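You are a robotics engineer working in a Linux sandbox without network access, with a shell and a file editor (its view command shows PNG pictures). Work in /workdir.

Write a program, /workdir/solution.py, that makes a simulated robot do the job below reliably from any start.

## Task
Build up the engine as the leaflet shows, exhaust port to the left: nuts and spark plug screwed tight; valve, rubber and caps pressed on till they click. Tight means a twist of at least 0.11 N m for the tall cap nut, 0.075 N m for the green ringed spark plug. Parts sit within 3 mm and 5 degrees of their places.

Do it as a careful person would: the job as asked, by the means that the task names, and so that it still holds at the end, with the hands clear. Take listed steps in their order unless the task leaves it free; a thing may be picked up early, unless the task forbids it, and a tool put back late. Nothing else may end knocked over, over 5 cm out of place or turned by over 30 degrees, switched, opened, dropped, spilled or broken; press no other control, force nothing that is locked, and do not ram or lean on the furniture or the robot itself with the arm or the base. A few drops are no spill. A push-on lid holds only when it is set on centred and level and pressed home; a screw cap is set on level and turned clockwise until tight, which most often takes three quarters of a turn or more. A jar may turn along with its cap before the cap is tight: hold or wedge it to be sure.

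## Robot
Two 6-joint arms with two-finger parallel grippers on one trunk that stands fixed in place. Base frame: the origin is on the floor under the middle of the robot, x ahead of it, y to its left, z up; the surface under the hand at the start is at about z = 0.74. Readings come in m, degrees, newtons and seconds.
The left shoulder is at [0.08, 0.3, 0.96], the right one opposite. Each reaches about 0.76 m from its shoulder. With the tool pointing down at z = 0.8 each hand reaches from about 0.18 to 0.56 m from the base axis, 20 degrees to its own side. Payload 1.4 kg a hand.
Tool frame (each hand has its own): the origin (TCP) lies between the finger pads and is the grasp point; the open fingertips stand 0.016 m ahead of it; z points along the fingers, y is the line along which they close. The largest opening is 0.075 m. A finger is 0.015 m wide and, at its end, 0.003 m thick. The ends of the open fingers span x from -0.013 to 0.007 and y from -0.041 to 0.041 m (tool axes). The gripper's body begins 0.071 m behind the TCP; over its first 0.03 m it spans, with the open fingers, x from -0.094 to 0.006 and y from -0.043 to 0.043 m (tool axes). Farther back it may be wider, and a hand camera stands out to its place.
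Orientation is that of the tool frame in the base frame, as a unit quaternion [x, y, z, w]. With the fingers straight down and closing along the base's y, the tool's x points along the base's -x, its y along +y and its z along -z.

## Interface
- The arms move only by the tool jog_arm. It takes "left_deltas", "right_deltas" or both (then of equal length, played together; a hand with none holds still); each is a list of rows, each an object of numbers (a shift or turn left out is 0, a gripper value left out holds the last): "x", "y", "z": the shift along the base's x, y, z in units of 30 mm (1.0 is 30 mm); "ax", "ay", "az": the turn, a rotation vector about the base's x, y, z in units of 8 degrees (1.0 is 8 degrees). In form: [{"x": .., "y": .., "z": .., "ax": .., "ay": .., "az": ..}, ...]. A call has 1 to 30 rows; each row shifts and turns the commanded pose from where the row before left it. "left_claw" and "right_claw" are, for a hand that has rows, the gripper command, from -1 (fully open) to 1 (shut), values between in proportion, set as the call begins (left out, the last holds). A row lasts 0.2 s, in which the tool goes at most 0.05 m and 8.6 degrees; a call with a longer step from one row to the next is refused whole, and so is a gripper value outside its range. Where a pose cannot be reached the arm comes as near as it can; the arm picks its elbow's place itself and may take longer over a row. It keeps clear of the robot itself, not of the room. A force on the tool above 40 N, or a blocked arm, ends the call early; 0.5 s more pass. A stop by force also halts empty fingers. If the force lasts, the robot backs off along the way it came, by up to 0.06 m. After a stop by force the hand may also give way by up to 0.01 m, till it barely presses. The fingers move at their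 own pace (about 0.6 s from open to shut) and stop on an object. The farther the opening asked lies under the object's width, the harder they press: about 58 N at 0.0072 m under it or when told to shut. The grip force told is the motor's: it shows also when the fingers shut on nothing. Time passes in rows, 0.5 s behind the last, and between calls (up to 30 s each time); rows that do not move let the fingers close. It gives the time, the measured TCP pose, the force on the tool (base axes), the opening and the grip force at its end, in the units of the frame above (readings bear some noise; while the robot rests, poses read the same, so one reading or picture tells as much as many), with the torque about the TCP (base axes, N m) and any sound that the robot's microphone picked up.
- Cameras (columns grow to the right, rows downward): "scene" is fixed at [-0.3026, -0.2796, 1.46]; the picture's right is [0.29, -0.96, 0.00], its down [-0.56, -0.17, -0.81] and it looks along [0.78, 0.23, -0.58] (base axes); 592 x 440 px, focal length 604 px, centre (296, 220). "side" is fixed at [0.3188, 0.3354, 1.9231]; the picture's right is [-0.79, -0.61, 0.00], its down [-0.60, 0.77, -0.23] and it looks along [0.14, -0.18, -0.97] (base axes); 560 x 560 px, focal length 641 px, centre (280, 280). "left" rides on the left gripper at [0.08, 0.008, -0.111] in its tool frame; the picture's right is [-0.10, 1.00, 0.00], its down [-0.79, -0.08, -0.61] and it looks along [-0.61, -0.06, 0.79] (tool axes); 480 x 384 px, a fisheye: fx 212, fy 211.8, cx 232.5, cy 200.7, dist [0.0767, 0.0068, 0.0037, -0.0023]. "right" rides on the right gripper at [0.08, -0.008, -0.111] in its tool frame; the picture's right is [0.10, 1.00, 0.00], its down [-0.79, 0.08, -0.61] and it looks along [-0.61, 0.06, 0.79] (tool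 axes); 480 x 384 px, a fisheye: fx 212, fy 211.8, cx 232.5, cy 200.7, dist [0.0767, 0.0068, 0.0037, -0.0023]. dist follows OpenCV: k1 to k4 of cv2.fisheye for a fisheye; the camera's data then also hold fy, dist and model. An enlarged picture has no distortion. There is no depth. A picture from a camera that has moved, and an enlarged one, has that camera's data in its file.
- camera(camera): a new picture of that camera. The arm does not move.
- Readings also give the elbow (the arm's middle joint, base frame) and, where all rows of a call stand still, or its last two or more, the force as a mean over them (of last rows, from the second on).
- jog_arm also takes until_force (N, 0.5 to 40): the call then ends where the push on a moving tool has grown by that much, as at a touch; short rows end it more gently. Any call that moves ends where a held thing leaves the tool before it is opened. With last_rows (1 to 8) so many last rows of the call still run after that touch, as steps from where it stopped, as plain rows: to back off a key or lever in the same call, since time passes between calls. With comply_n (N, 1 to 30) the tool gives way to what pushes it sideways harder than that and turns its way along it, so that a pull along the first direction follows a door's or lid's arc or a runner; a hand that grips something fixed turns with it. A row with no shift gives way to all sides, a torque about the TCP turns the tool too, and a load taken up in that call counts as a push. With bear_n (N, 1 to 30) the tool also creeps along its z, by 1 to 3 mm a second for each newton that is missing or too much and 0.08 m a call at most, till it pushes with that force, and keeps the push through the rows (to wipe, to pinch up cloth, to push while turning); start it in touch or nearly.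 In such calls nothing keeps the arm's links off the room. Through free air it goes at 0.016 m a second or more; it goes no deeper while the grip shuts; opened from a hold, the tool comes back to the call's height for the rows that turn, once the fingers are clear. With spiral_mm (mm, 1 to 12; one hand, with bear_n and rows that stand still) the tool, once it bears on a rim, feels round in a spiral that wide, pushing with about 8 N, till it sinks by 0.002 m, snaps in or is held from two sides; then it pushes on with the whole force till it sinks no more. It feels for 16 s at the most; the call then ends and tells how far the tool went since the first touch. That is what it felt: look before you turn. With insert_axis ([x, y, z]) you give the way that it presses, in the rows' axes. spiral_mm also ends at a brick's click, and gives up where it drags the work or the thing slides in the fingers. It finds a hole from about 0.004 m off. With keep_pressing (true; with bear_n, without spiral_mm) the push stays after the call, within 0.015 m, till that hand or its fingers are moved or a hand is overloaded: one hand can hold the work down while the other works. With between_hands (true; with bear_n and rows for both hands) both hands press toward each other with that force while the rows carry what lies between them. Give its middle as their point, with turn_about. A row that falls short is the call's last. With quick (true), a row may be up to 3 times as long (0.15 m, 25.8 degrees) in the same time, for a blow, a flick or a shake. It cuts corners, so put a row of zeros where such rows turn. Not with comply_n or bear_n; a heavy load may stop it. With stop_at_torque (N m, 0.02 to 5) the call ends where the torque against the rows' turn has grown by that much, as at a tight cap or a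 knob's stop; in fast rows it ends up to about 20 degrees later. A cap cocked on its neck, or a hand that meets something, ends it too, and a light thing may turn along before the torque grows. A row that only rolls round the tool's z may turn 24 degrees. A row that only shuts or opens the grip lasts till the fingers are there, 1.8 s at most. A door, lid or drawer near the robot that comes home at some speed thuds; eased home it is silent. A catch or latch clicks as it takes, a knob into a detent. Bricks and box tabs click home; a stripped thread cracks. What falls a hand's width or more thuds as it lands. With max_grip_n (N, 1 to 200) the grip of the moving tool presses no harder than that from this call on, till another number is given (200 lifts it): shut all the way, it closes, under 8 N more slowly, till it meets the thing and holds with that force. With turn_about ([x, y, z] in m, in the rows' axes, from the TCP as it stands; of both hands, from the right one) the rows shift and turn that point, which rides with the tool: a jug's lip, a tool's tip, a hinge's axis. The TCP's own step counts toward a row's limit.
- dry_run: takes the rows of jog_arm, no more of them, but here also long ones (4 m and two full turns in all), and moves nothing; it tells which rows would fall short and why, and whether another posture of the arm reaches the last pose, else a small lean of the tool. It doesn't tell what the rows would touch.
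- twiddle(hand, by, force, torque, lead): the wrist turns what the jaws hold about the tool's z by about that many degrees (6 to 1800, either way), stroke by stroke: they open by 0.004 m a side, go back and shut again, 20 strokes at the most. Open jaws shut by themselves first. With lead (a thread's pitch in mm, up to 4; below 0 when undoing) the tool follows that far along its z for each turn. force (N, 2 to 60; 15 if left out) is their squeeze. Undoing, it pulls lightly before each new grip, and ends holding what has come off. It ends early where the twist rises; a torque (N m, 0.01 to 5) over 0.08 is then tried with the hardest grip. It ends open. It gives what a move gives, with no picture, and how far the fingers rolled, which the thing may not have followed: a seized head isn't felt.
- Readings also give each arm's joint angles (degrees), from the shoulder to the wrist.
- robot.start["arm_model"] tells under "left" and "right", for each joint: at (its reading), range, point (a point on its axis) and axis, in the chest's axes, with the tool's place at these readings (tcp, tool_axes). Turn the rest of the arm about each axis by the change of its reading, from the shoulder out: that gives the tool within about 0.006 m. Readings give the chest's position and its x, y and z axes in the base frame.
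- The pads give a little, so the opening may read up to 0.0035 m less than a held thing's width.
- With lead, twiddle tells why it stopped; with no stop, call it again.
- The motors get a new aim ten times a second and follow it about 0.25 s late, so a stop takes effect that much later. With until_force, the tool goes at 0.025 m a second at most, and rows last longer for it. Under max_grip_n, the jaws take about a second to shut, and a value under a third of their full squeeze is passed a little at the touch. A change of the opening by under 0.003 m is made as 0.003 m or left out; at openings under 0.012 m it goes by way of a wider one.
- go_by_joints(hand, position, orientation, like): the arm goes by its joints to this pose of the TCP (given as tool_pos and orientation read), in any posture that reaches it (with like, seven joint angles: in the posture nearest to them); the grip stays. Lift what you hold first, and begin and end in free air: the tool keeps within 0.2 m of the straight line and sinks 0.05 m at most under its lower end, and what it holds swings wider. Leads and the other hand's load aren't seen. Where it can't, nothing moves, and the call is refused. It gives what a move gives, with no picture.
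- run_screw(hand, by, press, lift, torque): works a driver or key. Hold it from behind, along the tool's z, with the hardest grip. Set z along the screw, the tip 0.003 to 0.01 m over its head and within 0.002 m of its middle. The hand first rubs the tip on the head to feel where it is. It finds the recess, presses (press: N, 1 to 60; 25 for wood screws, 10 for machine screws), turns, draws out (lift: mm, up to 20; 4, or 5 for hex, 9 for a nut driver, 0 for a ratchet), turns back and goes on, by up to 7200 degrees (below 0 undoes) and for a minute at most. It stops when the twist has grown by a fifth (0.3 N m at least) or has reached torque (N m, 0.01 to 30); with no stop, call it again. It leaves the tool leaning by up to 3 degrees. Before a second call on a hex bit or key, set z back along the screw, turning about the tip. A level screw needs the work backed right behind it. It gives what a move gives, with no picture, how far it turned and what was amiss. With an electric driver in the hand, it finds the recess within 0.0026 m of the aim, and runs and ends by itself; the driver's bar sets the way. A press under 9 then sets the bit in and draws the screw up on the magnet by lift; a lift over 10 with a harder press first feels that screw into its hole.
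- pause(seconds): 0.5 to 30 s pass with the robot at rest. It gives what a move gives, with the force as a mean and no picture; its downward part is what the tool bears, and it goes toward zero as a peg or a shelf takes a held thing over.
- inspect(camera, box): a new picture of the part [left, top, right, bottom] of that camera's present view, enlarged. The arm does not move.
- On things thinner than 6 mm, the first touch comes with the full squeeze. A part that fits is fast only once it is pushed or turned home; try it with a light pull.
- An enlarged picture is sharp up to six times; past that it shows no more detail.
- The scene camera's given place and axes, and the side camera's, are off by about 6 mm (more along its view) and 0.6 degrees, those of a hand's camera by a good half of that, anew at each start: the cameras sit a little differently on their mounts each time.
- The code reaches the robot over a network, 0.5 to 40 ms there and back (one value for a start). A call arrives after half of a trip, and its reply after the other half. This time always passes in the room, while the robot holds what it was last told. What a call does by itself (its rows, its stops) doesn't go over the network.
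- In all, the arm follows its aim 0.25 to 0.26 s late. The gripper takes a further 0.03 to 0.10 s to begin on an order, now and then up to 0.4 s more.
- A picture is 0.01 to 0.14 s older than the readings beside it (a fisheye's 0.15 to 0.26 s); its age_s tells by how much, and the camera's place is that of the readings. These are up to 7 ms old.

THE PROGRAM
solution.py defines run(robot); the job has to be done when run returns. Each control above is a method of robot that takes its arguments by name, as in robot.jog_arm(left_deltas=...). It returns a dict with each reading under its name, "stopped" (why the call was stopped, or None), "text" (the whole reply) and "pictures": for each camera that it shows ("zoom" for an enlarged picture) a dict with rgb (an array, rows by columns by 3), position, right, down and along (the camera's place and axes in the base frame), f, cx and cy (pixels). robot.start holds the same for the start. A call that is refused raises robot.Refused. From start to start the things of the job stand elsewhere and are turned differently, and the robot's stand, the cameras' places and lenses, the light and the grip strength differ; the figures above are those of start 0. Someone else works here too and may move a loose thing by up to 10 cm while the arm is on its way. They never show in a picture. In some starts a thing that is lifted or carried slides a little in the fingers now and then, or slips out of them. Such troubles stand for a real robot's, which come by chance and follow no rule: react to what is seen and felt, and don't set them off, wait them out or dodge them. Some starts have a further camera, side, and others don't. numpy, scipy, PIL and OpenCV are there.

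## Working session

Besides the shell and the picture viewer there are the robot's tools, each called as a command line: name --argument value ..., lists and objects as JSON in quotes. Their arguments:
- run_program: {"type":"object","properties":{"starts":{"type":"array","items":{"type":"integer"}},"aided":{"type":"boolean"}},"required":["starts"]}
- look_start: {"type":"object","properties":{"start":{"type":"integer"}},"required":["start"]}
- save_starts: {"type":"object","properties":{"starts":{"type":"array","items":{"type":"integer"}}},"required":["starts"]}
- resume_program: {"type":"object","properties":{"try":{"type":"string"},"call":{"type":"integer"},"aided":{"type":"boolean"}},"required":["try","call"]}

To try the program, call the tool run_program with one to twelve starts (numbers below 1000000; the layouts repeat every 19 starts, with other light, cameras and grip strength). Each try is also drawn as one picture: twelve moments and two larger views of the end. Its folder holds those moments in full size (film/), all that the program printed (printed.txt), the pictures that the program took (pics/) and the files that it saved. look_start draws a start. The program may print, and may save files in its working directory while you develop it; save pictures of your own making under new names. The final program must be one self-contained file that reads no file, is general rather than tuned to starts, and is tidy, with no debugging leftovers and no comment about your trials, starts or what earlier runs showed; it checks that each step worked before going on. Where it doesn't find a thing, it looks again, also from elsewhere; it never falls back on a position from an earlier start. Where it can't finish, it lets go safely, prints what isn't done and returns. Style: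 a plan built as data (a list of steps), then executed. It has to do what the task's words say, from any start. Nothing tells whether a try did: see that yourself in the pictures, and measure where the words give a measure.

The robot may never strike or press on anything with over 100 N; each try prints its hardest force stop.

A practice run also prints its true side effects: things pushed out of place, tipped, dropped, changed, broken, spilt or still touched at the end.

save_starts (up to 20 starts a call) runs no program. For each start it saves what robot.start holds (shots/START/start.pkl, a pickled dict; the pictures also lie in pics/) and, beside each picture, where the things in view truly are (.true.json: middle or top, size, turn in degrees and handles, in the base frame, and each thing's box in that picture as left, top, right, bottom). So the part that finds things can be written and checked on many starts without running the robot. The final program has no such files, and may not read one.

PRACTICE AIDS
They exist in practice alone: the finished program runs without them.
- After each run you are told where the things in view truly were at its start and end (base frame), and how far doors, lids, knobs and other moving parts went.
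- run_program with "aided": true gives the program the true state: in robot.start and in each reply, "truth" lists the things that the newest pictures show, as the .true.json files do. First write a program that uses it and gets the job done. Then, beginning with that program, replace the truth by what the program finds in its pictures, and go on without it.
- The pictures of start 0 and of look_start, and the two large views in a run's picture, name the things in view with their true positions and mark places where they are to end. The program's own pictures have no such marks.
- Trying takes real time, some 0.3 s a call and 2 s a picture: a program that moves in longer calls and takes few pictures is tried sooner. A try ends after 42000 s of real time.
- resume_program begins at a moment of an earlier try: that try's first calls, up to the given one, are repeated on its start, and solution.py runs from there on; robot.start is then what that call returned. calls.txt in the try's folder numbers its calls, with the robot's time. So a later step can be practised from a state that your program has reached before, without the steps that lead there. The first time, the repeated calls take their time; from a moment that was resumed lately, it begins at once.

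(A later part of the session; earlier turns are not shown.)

```bash
cd /workdir; cat src/f_start.py src/g_parts.py
```

```text
# ---------------------------------------------------------------- getting one's bearings

def tint(rgb):
    """Redness, yellowness and brightness, all as logarithms."""
    r, g, b = np.moveaxis(np.log(np.asarray(rgb, np.float32) + 8), -1, 0)
    return np.stack([r - g, g - b, (r + g + b) / 3], -1)


def lock(view, engine, frame, covers=(), turn_by=8, reach=24):
    """Find a badly known frame that carries the camera by the engine's edges. Gives the match."""
    start, results = frame.T.copy(), []
    ray = unit(engine.centre() - view.eye())
    motions = [about(view.eye(), rot(ray * a * DEG)) for a in range(-turn_by, turn_by + 1, 2)]
    for _, motion, glance in guesses(view, engine, covers, motions, reach, 5, keep=2):
        frame.T = start.copy()
        move_frame(frame, inv(glance @ motion))
        fit([(view, engine)], [frame], covers, reach=12 * MM)
        match, count = fit([(view, engine)], [frame], covers, 5 * MM)[0]
        results.append((match * min(count / 150, 1), frame.T.copy(), frame.spread))
    match, frame.T, frame.spread = max(results, key=lambda result: result[0])
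    return match


def spot_engine(view):
    """The engine, found by its red plate, and how well it matches."""
    cell = 4 * MM
    grid = np.stack(np.broadcast_arrays(np.arange(0.15, 0.95, cell)[None], np.arange(-0.7, 0.7, cell)[:, None], TABLE), -1)
    colour = tint(cv2.remap(view.soft, view.project(grid).astype(np.float32), None, cv2.INTER_LINEAR))
    red = ((colour[..., 0] > 0.5) & (colour[..., 1] < 0.5 * colour[..., 0])).astype(np.uint8)
    red = cv2.morphologyEx(red, cv2.MORPH_OPEN, np.ones((2, 2), np.uint8))
    blobs = cv2.connectedComponents(cv2.dilate(red, np.ones((9, 9), np.uint8)))[1] * red
    sizes = np.bincount(blobs.ravel(), minlength=2)
    best, shape = (None, 0.0), engine_shape()
    for number in 1 + np.argsort(-sizes[1:])[:3]:
        if sizes[number] < 100:
            break
        points = grid[blobs == number]
        middle = (points.min(0) + points.max(0)) / 2
        tries = []
        for yaw in np.arange(-200, 21, 5) * DEG:
            body = Body("engine", shape, pose(middle - 0.055 * compass(yaw), rot(Z * yaw)))
            tries.append(guesses(view, body, [], [np.eye(4)], 16, 4)[0] + (body,))
        for _, _, glance, body in sorted(tries, key=lambda item: -item[0])[:3]:
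            body.T[:3, 3] = view.on_level(view.project(apply(glance, body.T[:3, 3])), TABLE)
            start = body.doubt((0.05, 0.05, 0.02), (0.05, 0.05, 0.2)).T.copy()
            fit([(view, body)], [body], reach=15 * MM)
            match, count = fit([(view, body)], [body], reach=7 * MM)[0]
            if match * min(count / 150, 1) > best[1] and norm(body.T[:3, 3] - start[:3, 3]) < 0.08:
                best = body, match * min(count / 150, 1)
        if best[1] > 0.6:
            break
    return best


def find_mount(arm):
    """Find how the camera sits on the hand from the look of the fingers."""
    camera, pairs, results = Frame(arm.mount).doubt(4 * MM, 0.3 * DEG), [], []
    for opening in (0.07, 0.03):
        arm.jaws(opening, rows=3)
        view = arm.picture(apply(arm.hand.T, [0, 0, -0.015]), 0.075)
        view.frame, view.covers = camera, [Body("palm", PALM, np.eye(4), halo=3 * MM)]
        pairs += [(view, Body("finger", finger.shape, finger.T)) for finger in arm.fingers]
    for offset in itertools.product((-9, -3, 3, 9), (-5, 5), (-6, 6)):
        camera.T = nudge(arm.mount, np.r_[offset, 0, 0, 0] * MM)
        fit(pairs, [camera], reach=7 * MM)
        results.append((min(match for match, _ in fit(pairs, [camera])), camera.T))
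    match, T = max(results, key=lambda result: result[0])
    trace('mount', np.array([m for m, _ in results]), between(arm.mount, T)[:3] * 1000)
    if match > 0.55:
        arm.mount = T
    return match > 0.55


BENCH = (-0.57, -0.247), (0.55, 0.44)


def unknown_shape():
    """The space that is kept out of till the things on the bench have been seen."""
    s = Shape(50)
    s.box((-600, -260, 0), (600, 450, 190), "grey")
    s.solid([(x, y, z) for x in (-560, 130) for y, z in ((100, 0), (250, 380), (450, 380), (450, 0))], "grey")
    return s.finish()


class Eyes:
    """What the two hand cameras find out about the arms and the engine."""

    def __init__(self, robot):
        self.robot, self.room = robot, Room()
        self.arms = [Arm(robot, side, self.room) for side in ("left", "right")]
        self.arms[0].other, self.arms[1].other = self.arms[::-1]
        self.engine, self.sightings = None, []

    def place(self, x, y, z=0.0):
        """A point given in mm in the engine's frame."""
        return apply(self.engine.T, np.array([x, y, z]) * MM)

    def set_engine(self, engine):
        """Stand the engine level on the bench; the bench's walls go with it."""
        engine.T = pose((*engine.T[:2, 3], TABLE), rot(Z * heading(engine.T[:3, 0])))
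        self.engine = self.room.engine = engine
        right, back = engine.T[:3, 0], engine.T[:3, 1]
        self.room.walls = np.array([np.r_[right, -right @ apply(engine.T, (*BENCH[0], 0))],
                                    np.r_[-back, back @ apply(engine.T, (*BENCH[1], 0))]])

    def wide_views(self):
        for arm in self.arms:
            yield arm.picture(np.array([0.48, 0.3 * arm.linkage.foot[1], TABLE]), 0.24)
        for name, picture in self.robot.start["pictures"].items():
            if name not in ("left", "right"):
                twice = {key: 2 * picture[key] for key in ("f", "cx", "cy")}
                twice["rgb"] = cv2.resize(picture["rgb"], None, fx=2, fy=2, interpolation=cv2.INTER_CUBIC)
                axes = rot(rotvec(np.c_[picture["right"], picture["down"], picture["along"]]))
                yield View(twice, Frame(pose(picture["position"], axes)))
        for swivel in (25, 0, 50, -20):
            for arm in self.arms:
                yaw = -math.copysign(swivel * DEG, arm.linkage.foot[1])
                spot = arm.linkage.foot * [1, 1, 0] + 0.28 * compass(yaw) + 1.06 * Z
                arm.travel(arm.postures(pose(spot, stance(yaw, 20 * DEG)))[0], rest=3)
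                yield arm.picture(spot * [1, 1, 0] + 0.15 * compass(yaw) + TABLE * Z, 0.24)
                arm.park()

    def find_engine(self):
        best = None, 0.0
        for count, view in enumerate(self.wide_views()):
            best = max(best, spot_engine(view), key=lambda found: found[1])
            if best[1] > 0.8 or (best[1] > 0.7 and count > 2):
                return best[0]
        if best[1] < 0.5:
            raise Trouble("the engine is not to be seen")
        return best[0]

    def covers(self, arm):
        """What may hide things from an arm's camera."""
        return [body for body in self.room.bodies if body.name != "unknown"] + arm.other.cover()

    def sight(self, arm, rough=False):
        """Take a picture of the engine and learn from it where the hand is. Tells whether that worked."""
        view = arm.picture(self.place(45, 0, 80), 0.15)
        arm.hand.doubt(0.03 if rough else 0.004, 0.08 if rough else 0.02)
        match = lock(view, self.engine, arm.hand, self.covers(arm), *((8, 24) if rough else (0, 8)))
        if match < 0.7:
            arm.read(arm.reply)
            return False
        self.sightings.append((arm.linkage, arm.q, arm.slack, inv(self.engine.T) @ arm.hand.T, arm.hand.spread / 8))
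        return True

    def study(self, arm, views=7):
        """Look at the engine from postures that tell most about the arm's errors."""
        target, done = self.place(45, 0, 70), 0
        for _ in range(2 * views):
            postures = arm.viewpoints(target, (0.27, 0.36), (35, 90))[0]
            postures = postures[thinned(len(postures), 150)]
            doubts = []
            for q in postures:
                influence = arm.linkage.influence(q, np.zeros(6))[1] * np.array([1, 1, 1, 0.15, 0.15, 0.15])[:, None]
                doubts.append(math.log(np.trace(influence @ arm.linkage.spread @ influence.T))
                              - (0.35 if done else 3) * norm((q - arm.q) * JOINT_COST))
            for q in postures[np.argsort(doubts)[::-1]]:
                if norm(q - arm.q) > 0.3 and arm.free(q[None]) > 0.025 and (done > 1 or arm.linkage.true(q)[2][2, 3] > 1.01):
                    arm.travel(q, rest=3)
                    break
            if self.sight(arm, rough=done < 3):
                done += 1
                calibrate(self.sightings, self.engine, True)
                self.set_engine(self.engine)
                arm.read(arm.reply)
            if done == views:
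                return
        if done < 4:
            raise Trouble(f"the {arm.side} camera does not make out the engine")

    def get_bearings(self):
        """Lift the hands, find the engine and learn the errors of the arms and cameras."""
        for arm in self.arms:
            arm.glide(pose(arm.hand.T[:3, 3] + [-0.01, 0, 0.13], stance(0.0, 8 * DEG)), step=0.03)
            if not find_mount(arm):
                arm.glide(shifted(arm.hand.T, [-0.04, 0, 0.02]), step=0.03)
                find_mount(arm)
            arm.jaws(0.06)
        self.set_engine(self.find_engine())
        self.room.bodies = [self.engine, Body("unknown", unknown_shape(), np.eye(4), self.engine)]
        for arm in self.arms:
            arm.other.park()
            self.study(arm)


# ---------------------------------------------------------------- the parts, and how they may be held

def pinch(centre, across, width, reach, leans, cost=0.0):
    """Holds that close along a line through a part (mm), with the fingertips reaching so far past it.

    A lean is the tool's angle from the part's axis; above zero the hand's camera is on the low side."""
    holds = []
    for lean in leans:
        R = stance(heading(across) - math.pi / 2, lean * DEG)
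        position = np.array(centre) - R @ [min(2.4 - 0.8 * reach, 0), 0, 16 - reach]
        holds.append((pose(position * MM, R), width * MM, cost))
    return holds


def round_pinch(height, width, reach, cost=0.0, leans=range(-96, 102, 6)):
    return pinch((0, 0, height), Y, width, reach, leans, cost)


def end_pinch(length, reach):
    """Holds on the two ends of a part that lies."""
    middle = Z * length / 2
    return [(about(middle * MM, rot(X * way * math.pi / 2)) @ T, width, cost)
            for T, width, cost in pinch(middle, Y, length, reach, [0], 0.3) for way in (1, -1)]


def disc_pinch(width, depth, leans, cost):
    """Holds on the rim of a disc, with the fingers' lowest corner so deep under its lower face (mm)."""
    holds = []
    for lean in leans:
        R = stance(0.0, lean * DEG)
        corner = np.array([FINGER_EDGE * np.clip(lean / 15, -1, 1), 0, 16])
        position = -R @ corner
        position[2] = -depth - (np.array([(x, 0, 16) for x in (FINGER_EDGE, -FINGER_EDGE)]) @ R[2]).min()
        holds.append((pose(position * MM, R), width * MM, cost))
    return holds


def fin_pinch(x, width, backs, cost):
    """Holds on fins that run along y, with the fingers' lowest corner so far short of their middle (mm)."""
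    return [(shifted(turn(Z, math.pi / 2) @ T, np.array([x, -back, 0]) * MM), width, cost + back / 20)
            for T, width, _ in disc_pinch(width, -14, range(0, 60, 6), 0) for back in backs]


def wall_pinch(bore, outside, top, depth, sides, leans):
    """Holds with one finger in a bore and one outside, their lowest corner so deep under the top (mm)."""
    holds = []
    blade = np.vstack([[(FINGER_EDGE, 0, -59), (FINGER_EDGE, 0, 16)], np.c_[FINGER[:, 1], 0 * FINGER[:, 1], FINGER[:, 0]]])
    for side, way, lean in itertools.product(sides, (1, -1), leans):
        out = compass(side * DEG)
        R = stance(heading(way * out) - math.pi / 2, lean * DEG)
        along, z = blade @ R.T @ np.cross(out, Z), blade @ R[2]
        low = z.argmin()
        rim = z[low] + depth
        ends = [np.interp(rim, z[part], along[part]) for part in (slice(low, None, -1), slice(low, None))]
        inner = math.sqrt(bore ** 2 - ((ends[0] - ends[1]) / 2) ** 2)
        position = out * (inner + outside) / 2 - np.cross(out, Z) * np.mean(ends) + Z * (top - rim)
        holds.append((pose(position * MM, R), (outside - inner) * MM, abs(lean - 20) / 60))
    return holds


def tipped(shape, tilt, spin=0.0):
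    """The pose of a shape that is spun, then tipped over by so many degrees, and set down on the origin."""
    R = rot(Y * tilt * DEG) @ rot(Z * spin * DEG)
    return pose([*-(R @ shape.middle)[:2], -(shape.corners @ R[2]).min()], R)


MARGINS = (7 * MM, 4.5 * MM, 3 * MM)


class Sort:
    """A sort of thing: its shape, how many turns about z leave it the same (0 if round), and its colours.

    It may lie in each of its rests (tilt and spin), or lean on something at one of its slants. With a lift,
    it may lie that much higher, on something that it hides. After each of its twin turns it looks much the same."""

    def __init__(self, name, shape, order, hues, count=1, rests=((0, 0),), slants=(), lift=0.0, twins=()):
        self.name, self.shape, self.order, self.hues, self.count, self.lift = name, shape, order, hues, count, lift
        self.rests = [tipped(shape, *rest) for rest in rests]
        self.twins = [about(shape.middle * Z, rot(np.array(twin) * DEG)) for twin in twins]
        self.slants = [tipped(shape, tilt, 30) for tilt in slants]

    def turned(self, rest, step):
        order = self.order if abs(rest[2, 2]) > 0.99 else 1
        return [turn(Z, yaw) @ rest for yaw in (np.arange(0, 2 * math.pi / order - 0.01, step) if order else [0.0])]


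class Kind(Sort):
    """A sort of part. Its frame has z up as it sits in the engine, and the origin at its lower end.

    Its carries are holds that serve to move it about, but not to fit it."""

    def __init__(self, name, shape, order, hues, holds, grip, weight=0.0, carries=(), **more):
        super().__init__(name, shape, order, hues, **more)
        self.grip, self.weight = grip, weight
        self.spins = poses_of(np.zeros(3), turns(2, np.arange(order or 24) * 2 * math.pi / (order or 24)))
        self.holds, self.widths, self.costs = (np.array(column) for column in zip(*holds, *carries))
        self.fitting = len(holds)
        balls = hand_balls(self.widths.min() + 2 * MARGINS[-1])
        ways = np.array([rot(X * a) @ (x, 0, z) for a in (-0.5, -0.1, 0.1, 0.5) for x, z in polygon(1.0, 72)])
        self.extremes = balls[np.unique((ways @ balls[:, :3].T + balls[:, 3]).argmax(1))]


ANY_LEAN, ALL_ROUND, STEEP = range(-96, 102, 6), range(-176, 181, 8), range(-24, 66, 6)

GREY, YELLOW, WOOD = ["grey"], ["yellow", "wood"], ["wood"]
SLANTS = (66, 78, 102, 114, 126)
QUARTERS, FLIP = [90 * Z, 180 * Z, 270 * Z], [180 * X]

BLOCK = Sort("block", block_shape(), 1, WOOD, twins=QUARTERS)
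BOARD = Sort("board", board_shape(), 1, WOOD, twins=[180 * Z])
RACK = Sort("rack", rack_shape(), 2, WOOD)
LEAFLET = Sort("leaflet", leaflet_shape(), 1, GREY)

OIL_CAP = Kind("oil cap", oil_cap_shape(), 0, YELLOW, round_pinch(17, 26, 5, 0, ALL_ROUND) + end_pinch(24.2, 3), 40,
               rests=[(0, 0), (180, 0), (90, 0)], slants=(60,), twins=FLIP)
VALVE = Kind("valve", valve_shape(), 2, GREY,
             pinch((0, 0, 30.5), Y, 48, 4, ANY_LEAN) + pinch((0, 0, 30.5), X, 44, 4, ANY_LEAN, 0.3)
             + [hold for a in range(0, 180, 15) for hold in pinch((0, 0, 41), compass(a * DEG), 26, 3, STEEP, 0.5)],
             40, rests=[(0, 0), (52.4, 0), (72.9, 90), (180, 0)], twins=[90 * Z])
RUBBER = Kind("rubber", rubber_shape(), 0, GREY, round_pinch(21, 36.7, 7) + round_pinch(15, 36.7, 3, 0.5, ALL_ROUND), 30,
              rests=[(0, 0), (180, 0), (90, 0)], twins=FLIP)
DOWEL = Kind("dowel", dowel_shape(), 0, GREY, round_pinch(10.5, 10, 4.5) + round_pinch(10, 10, 2, 0.6, ALL_ROUND)
             + end_pinch(16, 2), 40,
             count=2, rests=[(0, 0), (90, 0)])
BASE_GASKET = Kind("base gasket", gasket_shape(86, 26.6, 5.4, "green"), 4, ["green"],
                   wall_pinch(26.6, 43, 0.75, 5.5, [0], STEEP), 20, lift=0.014)
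BARREL = Kind("barrel", barrel_shape(), 1, GREY, wall_pinch(21.2, 47, 74, 13, [0, 90, 180, 270], STEEP), 200, 6.3,
              twins=QUARTERS)
HEAD_GASKET = Kind("head gasket", gasket_shape(80, 22, 4, "copper"), 4, ["copper"],
                   wall_pinch(22, 40, 0.75, 5.5, [0], STEEP), 20, lift=0.014)
HEAD = Kind("head", head_shape(), 2, GREY, pinch((0, 0, 27), X, 33.2, 9, STEEP), 200, 3.0, twins=[90 * Z],
            carries=fin_pinch(0, 33.2, (15, 27, 35, 41), 0) + fin_pinch(43, 3, (15, 29, 35), 1) + fin_pinch(-43, 3, (15, 29, 35), 1))
WASHER = Kind("washer", washer_shape(), 0, YELLOW, disc_pinch(16, 3.5, STEEP, 0) + disc_pinch(16, 1.5, STEEP, 0.4)
              + disc_pinch(16, -0.4, STEEP, 1.2), 40, count=4)
NUT = Kind("nut", nut_shape(), 0, GREY, round_pinch(19, 15, 3) + round_pinch(13, 15, 2.5, 0.5, ALL_ROUND)
           + round_pinch(6, 15, 2.5, 0.8, ALL_ROUND) + end_pinch(26, 2), 40,
           count=4, rests=[(0, 0), (90, 30)], slants=SLANTS, twins=FLIP)
PLUG = Kind("plug", plug_shape(), 0, GREY, round_pinch(46, 12, 4) + round_pinch(56, 12, 3, 0.6, ALL_ROUND)
            + round_pinch(24.5, 23, 3, 0.6, ALL_ROUND), 200,
            rests=[(90, 30), (98, 30)], slants=(0, 20, 40, *SLANTS))
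PLUG_CAP = Kind("plug cap", plug_cap_shape(), 0, ["scarlet", "red"], round_pinch(27, 21, 5) + round_pinch(18, 21, 3, 0.5, ALL_ROUND)
                + end_pinch(46, 3), 40,
                rests=[(0, 0), (90, 0)], slants=SLANTS, twins=FLIP)

Thread = collections.namedtuple("Thread", "height opening grip twist")
NUT_THREAD = Thread(21, 0.024, 22, 0.11)
PLUG_THREAD = Thread(48, 0.024, 30, 0.075)


class Part(Body):
    fuzz = 0.8

    def __init__(self, kind, T):
        super().__init__(kind.name, kind.shape, T)
        self.kind, self.fitted = kind, False

    def place(self, T):
        self.T = T.copy() if self.parent is None else inv(self.parent.world()) @ T

    def like(self, T):
        """Its pose, but spun like another pose if it is round."""
        own = self.world()
        return own if self.kind.order else pose(own[:3, 3], swing(T[:3, 2], own[:3, 2]) @ T[:3, :3])

    def spun(self, motions):
        """These motions, and for a six-sided part also those that spin it."""
        T = self.world()
        spins = (0, 15, 30, 45) if self.kind in (NUT, PLUG) else (0,)
        return [motion @ about(T[:3, 3], rot(T[:3, 2] * a * DEG)) for motion in motions for a in spins]

    def hand_over(self, parent):
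        self.T = self.world() if parent is None else inv(parent.world()) @ self.world()
        self.parent = parent


# ---------------------------------------------------------------- planning a move

HOVER = 0.035
REGRASP_COST = 2.5


def exit_way(T):
    """The most upward way in the plane of the fingers."""
    return unit(Z - T[..., 2:3, 1] * T[..., :3, 1])


STRAIGHT = np.eye(4)[None]
ASKEW = np.array([about(0.012 * Z, rot(np.array([a, 0, b]) * DEG)) for a in range(-45, 46, 15) for b in range(-30, 31, 15)])


class Station:
    """The ways in which one arm can hold a part at one pose, and what each costs.

    With skews, the fingers may close askew, so that the part has to turn to them."""

    def __init__(self, arm, part, T, rise=HOVER, taking=True, extra=None, skews=STRAIGHT):
        self.arm, self.part, self.kind, self.T, self.taking = arm, part, part.kind, T, taking
        kind, count = part.kind, len(part.kind.holds)
        self.poses = (T @ kind.spins[:, None] @ kind.holds[:, None, None] @ skews).reshape(count, -1, 4, 4)
        self.skews = np.tile(skews, (len(kind.spins), 1, 1))
        self.askew = np.linalg.norm(rotvec(self.skews[:, :3, :3]), axis=1)
        self.rise = rise * exit_way(self.poses)
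        self.costs, self.openings = np.full(self.poses.shape[:2], np.inf), np.zeros(self.poses.shape[:2])
        low = (self.poses[..., 2, :3] @ kind.extremes[:, :3].T - kind.extremes[:, 3]).min(-1) + self.poses[..., 2, 3] - TABLE
        able = (low > 0) & (np.abs(self.poses[..., 2, 1]) < 0.6)
        able[count if taking else kind.fitting:] = False
        poses = self.poses[able]
        q, room = arm.linkage.readings(poses)
        room = np.minimum(room, arm.linkage.readings(poses_of(poses[:, :3, 3] + self.rise[able], poses[:, :3, :3]))[1])
        cost = (2 * np.exp(-np.maximum(room, 0) / (8 * DEG)) + np.exp(-low[able] / (1.5 * MM)) + 0.1 * (q[:, 5] / 1.5) ** 2
                + 0.15 * (q[:, 4] - math.pi / 2) ** 2 + 6 * poses[:, 2, 1] ** 2 + (0 if extra is None else extra(poses)))
        self.costs[able] = np.where(room > 2 * DEG, cost, np.inf)
        self.costs += kind.costs[:, None] / 2 + self.askew / (12 * DEG)

    def screen(self):
        """Rule out at once the holds in which the hand is plainly inside something."""
        for hold, width in enumerate(self.kind.widths):
            able = np.flatnonzero(np.isfinite(self.costs[hold]))
            balls = hand_balls(width + 2 * MARGINS[-1])
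            balls = carried(self.poses[hold, able], np.vstack([balls[:-len(PALM_BALLS):5], balls[-len(PALM_BALLS):]]))
            self.costs[hold, able[self.arm.room.touching(balls, [self.part])]] = np.inf
        return self

    def check(self, hold, spin):
        """Add what the things round about cost."""
        T, best, askew = self.poses[hold, spin], np.inf, self.askew[spin] > 0
        path = self.arm.linkage.readings(np.array([shifted(T, k * self.rise[hold, spin]) for k in (0, 0.3, 1)]))[0]
        shut = self.arm.room.clearance(carried(T, hand_balls(self.kind.widths[hold])), [self.part], table=False)
        for margin in (11 * MM,) * int(askew) + MARGINS if self.taking else MARGINS[-1:]:
            opening = min(self.kind.widths[hold] + 2 * margin, MOST_OPEN)
            balls = carried(T, hand_balls(opening))
            least = min(shut, self.arm.clearance(path, opening, [] if askew else [self.part], table=False))
            if least > 0 and (balls[:, 2] - balls[:, 3]).min() > TABLE:
                cost = 2 * math.exp(-least / (2.5 * MM)) + self.taking * max(MARGINS[0] - margin, 0) * 120
                if cost < best:
                    best, self.openings[hold, spin] = cost, opening
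            if least > 6 * MM or least < -9 * MM:
                break
        self.costs[hold, spin] += best
        self.openings[hold, spin] = max(self.openings[hold, spin], MM)

    def confirm(self, hold):
        """Check the best spin for a hold against the things round about. Tells whether it already was."""
        spin = int(self.costs[hold].argmin())
        known = self.openings[hold, spin] > 0
        if not known:
            self.check(hold, spin)
        return known


def best_touch(arms, poses, costs, opening, skip, rise=HOVER):
    """The arm and the pose, out of these, that are the best for reaching something with the empty hand."""
    options = []
    for arm in arms:
        q, room = arm.linkage.readings(poses)
        above, more = arm.linkage.readings(poses_of(poses[:, :3, 3] + rise * exit_way(poses), poses[:, :3, :3]))
        room = np.minimum(room, more)
        cost = costs + 2 * np.exp(-np.maximum(room, 0) / (8 * DEG)) + 0.1 * (q[:, 5] / 1.5) ** 2
        options += [(cost[k], arm, poses[k], np.linspace(q[k], above[k], 3)) for k in np.flatnonzero(room > 2 * DEG)]
    best = np.inf, None, None
    for cost, arm, T, path in sorted(options, key=lambda option: option[0]):
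        if cost > best[0]:
            break
        least = arm.clearance(path, opening, skip)
        if least > 0.3 * MM and cost + 2 * math.exp(-least / (2.5 * MM)) < best[0]:
            best = cost + 2 * math.exp(-least / (2.5 * MM)), arm, T
    return best[1:]


class Move:
    """One arm's way to take a part at one station and to put it down at another."""

    def __init__(self, source, target, hold):
        self.arm, self.final, self.width = source.arm, not target.taking, source.kind.widths[hold]
        first, second = (int(station.costs[hold].argmin()) for station in (source, target))
        self.grasp, self.skew = inv(source.T) @ source.poses[hold, first], source.skews[first]
        self.opening = source.openings[hold, first]
        self.goal = target.poses[hold, second] @ inv(self.grasp @ inv(self.skew))


def free_spots(room, arms, part):
    """Places on the bench where a part may be put down: some for each arm, and some for both."""
    grid = np.array(list(itertools.product(*(np.arange(a + 0.04, b - 0.04, 0.012) for a, b in zip(*BENCH)))))
    points = apply(room.engine.T, level(grid, 0))
    free = np.min([points @ wall[:3] + wall[3] for wall in room.walls] + [grid[:, 1] - BENCH[0][1] - 0.01], axis=0)
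    for body in room.bodies:
        if body is not part:
            hull = ConvexHull(apply(body.world(), body.shape.corners)[:, :2]).equations
            free = np.minimum(free, (points[:, :2] @ hull[:, :2].T + hull[:, 2]).max(1))
    free -= part.shape.radius * 0.8
    reaches = [np.linalg.norm((points - arm.linkage.foot)[:, :2], axis=1) for arm in arms]
    unfit, spots = (free < 0.006) | (points[:, 0] < 0.2 + part.shape.radius), []
    for reach in [np.max(reaches, 0), *reaches] * 5:
        worth = np.where(unfit | (reach > 0.66), -np.inf, np.minimum(free, 0.04) / 0.04 - ((reach - 0.42) / 0.17) ** 2)
        if worth.max() > -np.inf:
            spots.append((points[worth.argmax()], free[worth.argmax()]))
            unfit |= np.linalg.norm(points - spots[-1][0], axis=1) < 0.045
    return spots


def stopovers(room, arms, part):
    """Poses in which a part may rest between two holds, each with its cost."""
    for spot, free in free_spots(room, arms, part):
        for rest in part.kind.rests:
            for T in part.kind.turned(rest, 30 * DEG):
                yield shifted(T, spot), REGRASP_COST + 2 * math.exp(-free / 0.015)


def cheapest_way(stations, tolls, goals, most):
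    """The cheapest chain of moves from the first station of an arm to its goal, and its cost."""
    costs = np.array([[station.costs.min(1) for station in row] for row in stations])
    while True:
        rested, layers, ends = np.r_[0, np.full(len(tolls) - 1, np.inf)], [], []
        for _ in range(most):
            taken = rested[:, None] + costs
            put = (taken.min(1)[:, None] + costs).transpose(1, 0, 2).reshape(len(tolls), -1)
            ends.append(taken.min(1) + [goal.costs.min(1) for goal in goals])
            layers.append((taken.argmin(1), put.argmin(1)))
            rested = put.min(1) + tolls
        if np.min(ends) == np.inf:
            return [], np.inf
        last, side, hold = np.unravel_index(np.argmin(ends), np.shape(ends))
        target, chain, sure = goals[side], [], True
        for layer in range(last, -1, -1):
            node = layers[layer][0][side, hold]
            chain.insert(0, (stations[side][node], target, hold))
            sure &= stations[side][node].confirm(hold) & target.confirm(hold)
            costs[side, node, hold] = stations[side][node].costs[hold].min()
            if target in stations[side]:
                costs[side, stations[side].index(target), hold] = target.costs[hold].min()
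            if layer:
                side, hold = divmod(layers[layer - 1][1][node], costs.shape[2])
                target = stations[side][node]
        if sure:
            return [Move(*link) for link in chain], float(np.min(ends))


def plan_moves(arms, part, goals):
    """The moves that bring a part to a goal: at once if that is easy, else by putting it down on the way."""
    stations = [[Station(arm, part, part.T).screen()] for arm in arms]
    moves, cost = cheapest_way(stations, [np.inf], goals, 1)
    if cost > REGRASP_COST + 1.5:
        stops = list(stopovers(arms[0].room, arms, part))
        tolls = [np.inf] + [toll for _, toll in stops]
        for arm, row in zip(arms, stations):
            row += [Station(arm, part, T) for T, _ in stops]
        moves, cost = cheapest_way(stations, tolls, goals, 4)
        if cost > 2 * REGRASP_COST + 3:
            for arm, row in zip(arms, stations):
                row[0] = Station(arm, part, part.T, skews=ASKEW).screen()
            moves, cost = cheapest_way(stations, tolls, goals, 4)
    return moves, cost
```

```bash
cd /workdir; cat src/gr_finder.py src/gs_survey.py
```

```text
# ---------------------------------------------------------------- telling things by their colour and outline

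# Redness, yellowness and brightness, each less that of the bench.
HUES = [("bench", 0, 0, -0.15), ("grey", -0.2, -0.15, 0), ("grey", -0.05, 0, -1.5), ("wood", 0.03, 0.21, 0.1),
        ("wood", -0.02, 0.09, 0.65), ("yellow", 0.03, 0.5, 0), ("copper", 0.29, 0.33, 0), ("copper", 0.15, 0.15, 0.7),
        ("green", -0.6, 0.1, 0), ("red", 0.35, -0.08, -0.1), ("scarlet", 0.85, 0.1, -0.1)]
HUE_SCALE = np.array([9, 9, 1.3], np.float32)


def fill(canvas, pixels):
    outline = cv2.convexHull(np.round(np.clip(pixels, -2e4, 2e4) * 8).astype(np.int32))
    cv2.fillConvexPoly(canvas, outline, 1, shift=3)


def bench_tint(views, cells):
    """The commonest colour that these views show at points of the bench."""
    samples = []
    for view in views:
        shown = cells[view.inside(view.project(cells))]
        columns, rows = view.project(shown[unhidden(view.eye(), shown, view.covers)]).astype(int).T
        samples.append(tint(view.soft[rows, columns]))
    samples = np.vstack(samples)
    samples = samples[thinned(len(samples), 1500)]
    alike = np.linalg.norm(samples[:, None, :2] - samples[:, :2], axis=2) < 0.06
    warm = samples[:, :2].sum(1) > np.quantile(samples[:, :2].sum(1), 0.1) + 0.15
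    return np.median(samples[alike[np.argmax(alike.sum(1) * (0.3 + warm))]], axis=0)


def hue_shares(rgb, bench):
    """For each named colour: how surely each pixel has it."""
    colour, named = tint(rgb) - np.float32(bench), collections.defaultdict(float)
    apart = np.array([np.sum(((colour - np.float32(hue[1:])) * HUE_SCALE) ** 2, -1) for hue in HUES])
    shares = np.exp(apart.min(0) - apart)
    for hue, share in zip(HUES, shares / shares.sum(0)):
        named[hue[0]] += share
    return named


class Chart:
    """A view at half size, sorted by colour, with masks for what is accounted for."""

    def __init__(self, view, room):
        self.view = view
        self.shares = hue_shares(cv2.resize(view.soft, None, fx=0.5, fy=0.5, interpolation=cv2.INTER_AREA), view.arm.bench)
        self.masks = collections.defaultdict(self.blank)
        self.paint(self.masks["bench"], apply(room.engine.T, level(list(itertools.product(*zip(*BENCH))), 0)))
        for *centre, radius in view.limbs:
            self.paint(self.masks["blind"], centre + radius * 1.3 * np.vstack([np.eye(3), -np.eye(3)]))
        for body in view.covers + [room.trunk] + room.bodies:
            self.add(body)

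    def blank(self):
        return np.zeros(self.shares["bench"].shape, np.uint8)

    def pixels(self, points):
        return (self.view.project(points) - 0.5) / 2

    def paint(self, canvas, points):
        """Fill the outline of the convex solid with these corners, as far as it is ahead of the camera."""
        camera = self.view.frame.world()
        depth = (points - camera[:3, 3]) @ camera[:3, 2] - 0.01
        near, far = points[depth <= 0], points[depth > 0]
        share = depth[depth > 0, None] / (depth[depth > 0, None] - depth[depth <= 0])
        if len(far):
            cuts = far[:, None] + share[..., None] * (near - far[:, None])
            fill(canvas, self.pixels(np.vstack([far, cuts.reshape(-1, 3)])))

    def add(self, body):
        T = body.world()
        for corners, colour in zip(body.shape.hulls, body.shape.colours):
            self.paint(self.masks[colour if colour in ("wood", "red") else "blind"], apply(T, corners))

    def evidence(self, hues):
        """Up to 0.5 where a thing of these colours shows, down to -0.5 where it does not."""
        wide, narrow = ({name: change(self.masks[name], np.ones((5, 5), np.uint8)) for name in ("wood", "red", "blind")}
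                        for change in (cv2.dilate, cv2.erode))
        share = sum(self.shares[hue] * (1 - wide.get(hue, 0)) for hue in hues)
        if hues is GREY:
            share = share + 0.5 * self.shares["bench"] * (narrow["wood"] | narrow["red"])
        return np.where(wide["blind"] | (1 - self.masks["bench"]), -0.04, share - 0.5).astype(np.float32)

    def shows(self, points):
        """The share of the points that are in plain sight."""
        inside = self.view.inside(self.view.project(points))
        columns, rows = np.round(self.pixels(points[inside])).astype(int).T
        return np.sum(self.masks["blind"][rows, columns] == 0) / len(points)


class Finder:
    """Finds things in a set of views, and adds them to the room."""

    def __init__(self, room, views):
        self.room, self.charts = room, [Chart(view, room) for view in views]
        self.hands = list(dict.fromkeys(view.frame.parent for view in views))

    def add(self, body):
        self.room.bodies.append(body)
        for chart in self.charts:
            chart.add(body)

    def best_charts(self, point, radius, most=3):
        """The charts, one for each place of the camera, that show a ball best."""
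        ring, worths = point + level(np.vstack([polygon(0.75 * radius, 8), [0, 0]]), 0), {}
        for chart in self.charts:
            share, view = chart.shows(ring), chart.view
            worth = share ** 3 / max(view.pixel_size(point), radius / 100) * unit(view.eye() - point)[2]
            if share > 0.3 and worth > worths.get(view.frame.parent, (0,))[0]:
                worths[view.frame.parent] = worth, chart
        ranked = sorted(worths.values(), key=lambda item: -item[0])
        return [chart for worth, chart in ranked[:most] if worth > 0.2 * ranked[0][0]]

    def spots(self, sort, most):
        """Where there are patches of a sort's colour that could be a thing of that sort."""
        size, found = np.sort(sort.shape.high - sort.shape.low), []
        for chart in self.charts:
            patches = cv2.morphologyEx((chart.found > 0.1).astype(np.uint8), cv2.MORPH_OPEN, np.ones((2, 2), np.uint8))
            _, _, stats, middles = cv2.connectedComponentsWithStats(patches)
            for area, pixel in zip(stats[1:, 4], middles[1:] * 2 + 0.5):
                point = chart.view.on_level(pixel, TABLE + size[0] / 2)
                point = chart.view.on_level(pixel, self.room.floor(point[None])[0] + size[0] * 0.7)
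                share = area * (2 * chart.view.pixel_size(point)) ** 2 / (size[1] * size[2])
                if 0.08 < share < 4 and area > 8:
                    found.append((min(share, 0.5, 1 / share) / chart.view.pixel_size(point) ** 0.3, point))
        spots, points, worth = [], np.array([point for _, point in found]), np.array([worth for worth, _ in found])
        while len(spots) < most and worth.any():
            near = np.linalg.norm(points[:, None] - points, axis=2) < 0.004 + 0.4 * sort.shape.radius
            group = near[np.argmax(near @ worth * (worth > 0))] * worth
            spots.append(group @ points / group.sum())
            worth[group > 0] = 0
        return spots

    def weigh(self, charts, shape, poses, slack):
        """Shift each pose to where the shape's upper faces best cover its colour. Gives the areas and poses."""
        centre = np.mean([apply(T, shape.middle) for T in poses], 0)
        centre[2] = min(centre[2], TABLE + 0.045)
        cell = max(shape.radius / 16, 0.7 * MM)
        half, reach, patches, results = 26, math.ceil(slack / cell), [], []
        steps = np.arange(-half - reach, half + reach + 1) * cell
        grid = centre + np.stack(np.broadcast_arrays(steps, steps[:, None], 0.0), -1)
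        for chart in charts:
            patch = cv2.remap(chart.found, chart.pixels(grid).astype(np.float32), None, cv2.INTER_LINEAR, borderValue=-0.04)
            patches.append(patch * np.float32(unit(chart.view.eye() - centre)[2] * cell ** 2 / len(charts)))
        ends = np.cumsum([len(hull) for hull in shape.hulls])[:-1]
        for T in poses:
            corners, total = apply(T, shape.corners), 0
            upper = np.split(shape.distance(shape.corners + T[2, :3] * MM) > 0.3 * MM, ends)
            for chart, patch in zip(charts, patches):
                eye = chart.view.eye()
                flat = eye + (corners - eye) * (centre[2] - eye[2]) / np.minimum(corners[:, 2:] - eye[2], -0.02)
                whole, tops = np.zeros((2, 2 * half + 1, 2 * half + 1), np.uint8)
                for pixels, top in zip(np.split((flat - centre)[:, :2] / cell + half, ends), upper):
                    fill(whole, pixels)
                    if top.any():
                        fill(tops, pixels[top])
                total = total + cv2.matchTemplate(patch, np.float32(0.25 * whole + 0.75 * tops), cv2.TM_CCORR)
            area, shift = best_shift(total, cell)
            results.append((area, shifted(T, [*shift, 0])))
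        return sorted(results, key=lambda result: -result[0])

    def candidates(self, charts, sort, spot):
        """The likeliest poses near a spot, each with the area that it accounts for and whether it lies flat."""
        shape, step = sort.shape, (5 if sort.shape.radius > 0.05 else 10) * DEG

        def placed(rests, point, sink=0.0):
            poses = [shifted(T, point * [1, 1, 0]) for rest in rests for T in sort.turned(rest, step)]
            return [shifted(self.room.dropped(shape, T), (sort.lift - sink) * Z) for T in poses]

        def best(poses, slack):
            first = self.weigh(charts, shape, poses, slack)
            other = [item for item in first if angle(first[0][1][:3, 0] + 2 * first[0][1][:3, 2],
                                                     item[1][:3, 0] + 2 * item[1][:3, 2]) > 50 * DEG]
            return first[:1] + other[:1]

        found = []
        for rest in sort.rests:
            middle = spot
            for slack in (0.008 + 0.6 * shape.radius, 0.3 * shape.radius)[:1 + (shape.radius > 0.1)]:
                middle = apply(best(placed([rest], middle), slack)[0][1], shape.middle)
            for sink in {0.0, sort.lift}:
                found += [(area, T, True) for area, T in best(placed([rest], middle, sink), 0.2 * shape.radius)]
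        middle = apply(max(found, key=lambda item: item[0])[1], shape.middle)
        floors = self.room.floor(middle + level(polygon(shape.radius, 12), 0))
        if sort.slants and floors.max() > TABLE:
            found += [(area, T, False) for area, T in best(placed(sort.slants, middle), 0.3 * shape.radius)]
        if floors.max() > TABLE + 0.02:
            steep = [T for T in sort.rests + sort.slants if T[2, 2] > 0.7]
            for sink in (0.012, 0.027):
                found += [(area, T, False) for area, T in best(placed(steep, spot, sink), 0.6 * shape.radius)]
        return found

    def refine(self, charts, body, flat):
        """Fit a body's edges. Gives the share of them that were found, and their number."""
        views = [chart.view for chart in charts]
        hands, pairs = [view.frame.parent for view in views], [(view, body) for view in views]
        before, covers = [hand.T for hand in hands], self.room.bodies
        slack, tilt = 0.003 + 0.04 * body.shape.radius, (0.7 if flat else 8) * DEG
        body.doubt((slack, slack, 0.0003 if flat else 0.004), (tilt, tilt, 6 * DEG), np.eye(3))
        free = [body] + [hand.doubt(0.6 * MM, 1e-4) for hand in hands]
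        fit(pairs, free, covers, slack, 200)
        results = np.array(fit(pairs, free, covers, MM, 200))
        for hand, T in zip(hands, before):
            hand.T = T
        return results[:, 0] @ results[:, 1] / max(results[:, 1].sum(), 1), results[:, 1].mean()

    def clashes(self, body, others):
        inside = apply(body.T, (body.shape.skin[:, :3] + body.shape.middle) / 2)
        return any(np.mean(other.shape.distance(apply(inv(other.world()), inside)) < 0) > 0.05 for other in others)

    def judge(self, sort, spot, hint=None):
        """The best thing of a sort near a spot or at a hinted pose, or None."""
        charts, shape = self.best_charts(spot, sort.shape.radius), sort.shape
        if not charts:
            return None
        full = 0.35 * np.prod(np.sort(shape.high - shape.low)[1:])

        def tried(T, flat):
            body = Part(sort, T)
            match, count = self.refine(charts, body, flat)
            area = self.weigh(charts, shape, [body.T], 1e-6)[0][0] / full
            body.flat, body.merit = flat, 0.5 + (match - 0.5) * min(count / 50, 1) + 0.2 * np.clip(area, 0, 1.5) + 0.03 * flat
            body.support = (match - 0.4) * count ** 0.5 + 3 * area + 0.3 * flat
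            trace('  cand', sort.name, apply(inv(self.room.engine.T), body.centre()) * 1000, angle(body.T[:3, 2], Z) / DEG, flat, area, match, count, body.merit, body.support)
            return body

        found = self.candidates(charts, sort, spot) if hint is None else [(1.0, hint, True)]
        most = max(area for area, _, _ in found)
        bodies = [tried(T, flat) for area, T, flat in found if area > 0.25 * most > 0]
        solid = [body for body in self.room.bodies if body.name != "block"]
        bodies = [body for body in bodies if body.merit > 0.74 and not self.clashes(body, solid)]
        if bodies:
            best = max(bodies, key=lambda body: body.merit)
            twins = [best.T @ twin for twin in sort.twins]
            twins = [T for T in twins if not best.flat or any(abs(T[2, 2] - rest[2, 2]) < 0.1 for rest in sort.rests)]
            return max([best] + [tried(T, best.flat) for T in twins], key=lambda body: body.support)
        return None

    def find(self, wanted, hints=(), spots=None):
        """Look for things of sorts that share their colours; the list names a sort once for each thing.

        Hints are pairs of a sort and a pose at which it is likely to be. With spots, it looks only there."""
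        wanted, found = list(wanted), []
        for chart in self.charts:
            chart.found = chart.evidence(wanted[0].hues)
        results = [self.judge(sort, apply(T, sort.shape.middle), T) for sort, T in hints if sort in wanted]
        results += [self.judge(sort, spot) for sort in dict.fromkeys(wanted)
                    for spot in spots or self.spots(sort, 2 + 2 * len(wanted))]
        for body in sorted(filter(None, results), key=lambda body: -body.merit):
            if not self.clashes(body, found):
                trace(' found', body.name, apply(inv(self.room.engine.T), body.centre()) * 1000, angle(body.T[:3, 2], Z) / DEG, body.merit, body.kind in wanted)
            if body.kind in wanted and not self.clashes(body, found):
                wanted.remove(body.kind)
                found.append(body)
                self.add(body)
        return found

    def align(self, bodies):
        """Make the places of the camera agree with each other on the big things."""
        engine = self.room.engine
        pairs = [(chart.view, body) for body in [engine] + bodies
                 for chart in self.best_charts(body.centre(), 0.7 * body.shape.radius, len(self.hands))]
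        free = [hand.doubt(1.5 * MM, 0.25 * DEG) for hand in self.hands]
        for body in bodies:
            body.T = pose((*body.T[:2, 3], TABLE), rot(Z * heading(body.T[:3, 0])))
            free.append(body.doubt((0.003, 0.003, 1e-5), (1e-5, 1e-5, 0.02)))
        trace('align', np.array([m for m, _ in fit(pairs, free, self.room.bodies, 4 * MM, 250)]))


# ---------------------------------------------------------------- finding the things on the bench

FIXTURES = [BLOCK, BOARD, RACK, LEAFLET]
BIG_THINGS = [[BLOCK, BOARD], [BASE_GASKET], [HEAD_GASKET], [RACK], [BARREL, HEAD], [LEAFLET]]
SMALL_THINGS = [[OIL_CAP, WASHER], [PLUG_CAP], [VALVE, RUBBER, PLUG], [NUT, DOWEL]]


class Survey(Eyes):
    """Looking over the bench."""

    def __init__(self, robot):
        super().__init__(robot)
        self.eyes = []

    def things(self, *sorts):
        return [body for body in self.room.bodies if getattr(body, "kind", None) in sorts]

    def loose(self, kind):
        return [part for part in self.things(kind) if not part.fitted]

    def nearest_arm(self, point):
        return min(self.arms, key=lambda arm: norm(arm.linkage.foot - point))

    def bench_cells(self):
        grid = np.array(list(itertools.product(np.arange(-0.54, 0.53, 0.025), np.arange(-0.25, 0.33, 0.025))))
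        cells = apply(self.engine.T, level(grid, 0.01))
        return cells[(cells[:, 0] > 0.18) & (self.engine.shape.distance(level(grid, 0.014)) > 0.003)]

    def scan(self, cells, times, far=(0.33, 0.45)):
        """Pictures that show each of these points from so many sides. The camera shuns the places of earlier scans."""
        wanted, tries, sides, earlier = np.full(len(cells), times), np.zeros(len(cells)), [], self.eyes
        apart = np.linalg.norm(cells[:, None] - cells, axis=2)

        def want(eyes):
            return sum(6 * np.exp(-np.sum((eyes - eye) ** 2, 1) / 0.12 ** 2) for eye in earlier)

        for _ in range(6 * times):
            worth = wanted * (tries < times)
            if worth.sum() < max(len(cells) / 30, 1):
                return
            chosen = np.argmax((apart < 0.2) @ worth * (worth > 0))
            target = cells[chosen]
            tries[apart[chosen] < 0.09] += 1
            arm = self.nearest_arm(target)
            arm.other.park()
            covers = self.covers(arm) + [self.room.trunk]
            if not arm.face(target, far, (45, 90), want, lambda eye: unhidden(eye, target[None], covers)[0]):
                continue
            views = [arm.picture(target, 0.3)]
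            earlier.append(views[0].eye())
            way = earlier[-1] - cells
            local = apply(inv(views[0].frame.world()), cells)
            todo = (wanted > 0) & (np.linalg.norm(way, axis=1) < 0.55) & (unit(way)[:, 2] > 0.6)
            todo &= np.all(np.abs(local[:, :2]) < local[:, 2:] * [1.3, 1.0], axis=1)
            for side in sides:
                todo &= np.sum(side * unit(way), 1) < math.cos(15 * DEG)
            todo[todo] = unhidden(earlier[-1], cells[todo], covers + views[0].covers)
            todo &= past_balls(earlier[-1], cells, views[0].limbs)
            sides.append(np.zeros_like(cells))
            while todo.any() and len(views) < 9:
                gain = (apart < 0.1) @ (todo * 1.0) * todo
                if gain.max() < 6 and len(views) > 1:
                    break
                views.append(arm.picture(cells[todo & (apart[gain.argmax()] < 0.1)].mean(0), 0.11))
                shown = todo & views[-1].inside(views[-1].project(cells), 25)
                wanted[shown] -= 1
                sides[-1][shown] = unit(way[shown])
                todo[shown], todo[gain.argmax()] = False, False
            yield from views

    def close_views(self, part, count):
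        """A wide and a close picture of a part from each of so many sides; one of them shows an end of it."""
        point, radius, axis, ways = part.centre(), part.shape.radius, part.world()[:3, 2], []
        ring = point + level(np.vstack([polygon(0.7 * radius, 6), [0, 0]]), 0)

        def want(eyes):
            way = unit(eyes - point)
            return sum((5 * np.exp(-np.sum((way - old) ** 2, 1) / 0.35 ** 2) for old in ways), 3 * np.maximum(0.6 - abs(way @ axis), 0))

        for _ in range(count):
            for share, arm in itertools.product((0.8, 0.4), sorted(self.arms, key=lambda one: norm(one.linkage.foot - point))):
                covers = [body for body in self.room.bodies if body is not part] + [self.room.trunk]
                arm.other.park()
                if arm.face(point, (0.17 + radius, 0.3 + radius), (40, 90), want, lambda eye: unhidden(eye, ring, covers).mean() > share):
                    yield from (arm.picture(point, 0.2), arm.picture(point, radius + 0.025))
                    ways.append(unit(apply(arm.hand.T, arm.mount[:3, 3]) - point))
                    break

    def hints(self):
        """Where things are likely to be, going by those that have been found."""
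        hints = []
        for board in self.things(BOARD):
            hints += [(WASHER, board.T @ pose((x * MM, y * MM, 0.015))) for x, y in WASHER_RIBS]
            hints += [(NUT, board.T @ pose((x * MM, y * MM, 0.008))) for x, y in PEGS[:4]]
        for gasket in self.loose(BASE_GASKET) + self.loose(HEAD_GASKET):
            hints += [(RACK, pose((*gasket.T[:2, 3], TABLE), rot(Z * (heading(gasket.T[:3, 0]) + k * math.pi / 2))) @ pose(0.06 * X))
                      for k in range(4)]
        return hints

    def finder(self, views):
        for arm in self.arms:
            if arm.bench is None and any(view.arm is arm for view in views):
                arm.bench = bench_tint([view for view in views if view.arm is arm], self.bench_cells())
        return Finder(self.room, views)

    def survey(self, cells, far=(0.33, 0.45)):
        """Look over these points of the bench for all the things that are not yet known."""
        views = list(self.scan(cells, 2, far))
        self.room.bodies = [body for body in self.room.bodies if body.name != "unknown"]
        finder = self.finder(views)
        for groups in (BIG_THINGS, SMALL_THINGS):
            for group in groups:
                wanted = [sort for sort in group for _ in range(sort.count - len(self.things(sort)))]
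                if wanted:
                    finder.find(wanted, self.hints())
            if groups is BIG_THINGS:
                finder.align(self.things(*FIXTURES))

    def look_at(self, part):
        """Find a loose part anew from close by, however it lies. Gives None if it is not there."""
        views = list(self.close_views(part, 2))
        self.room.bodies.remove(part)
        finder = self.finder(views)
        finder.align([body for body in self.things(*FIXTURES) if norm(body.centre() - part.centre()) < 0.25])
        found = finder.find([part.kind], [(part.kind, part.T)], [part.centre()])
        for view in views[1::2]:
            show(view, found, 'look at')
        if found and found[0].merit < 0.8:
            self.room.bodies.remove(found.pop())
        trace('look at', part.name, [(gap(part.T, new.T) * np.repeat([1000, 1 / DEG], 3), new.merit) for new in found])
        return found[0] if found else None

    def search(self, kind, last):
        """Look for a part round the place where it was last known to be, and then all over the bench."""
        cells = self.bench_cells()
        nearby = [] if last is None else [(cells[np.linalg.norm((cells - last)[:, :2], axis=1) < 0.15], (0.26, 0.38))]
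        for area, far in nearby + [(cells, (0.33, 0.45)), (cells, (0.26, 0.36))]:
            self.survey(area, far)
            for part in self.loose(kind):
                part = self.look_at(part)
                if part is not None:
                    return part
        raise Trouble(f"no {kind.name} is to be found")
```

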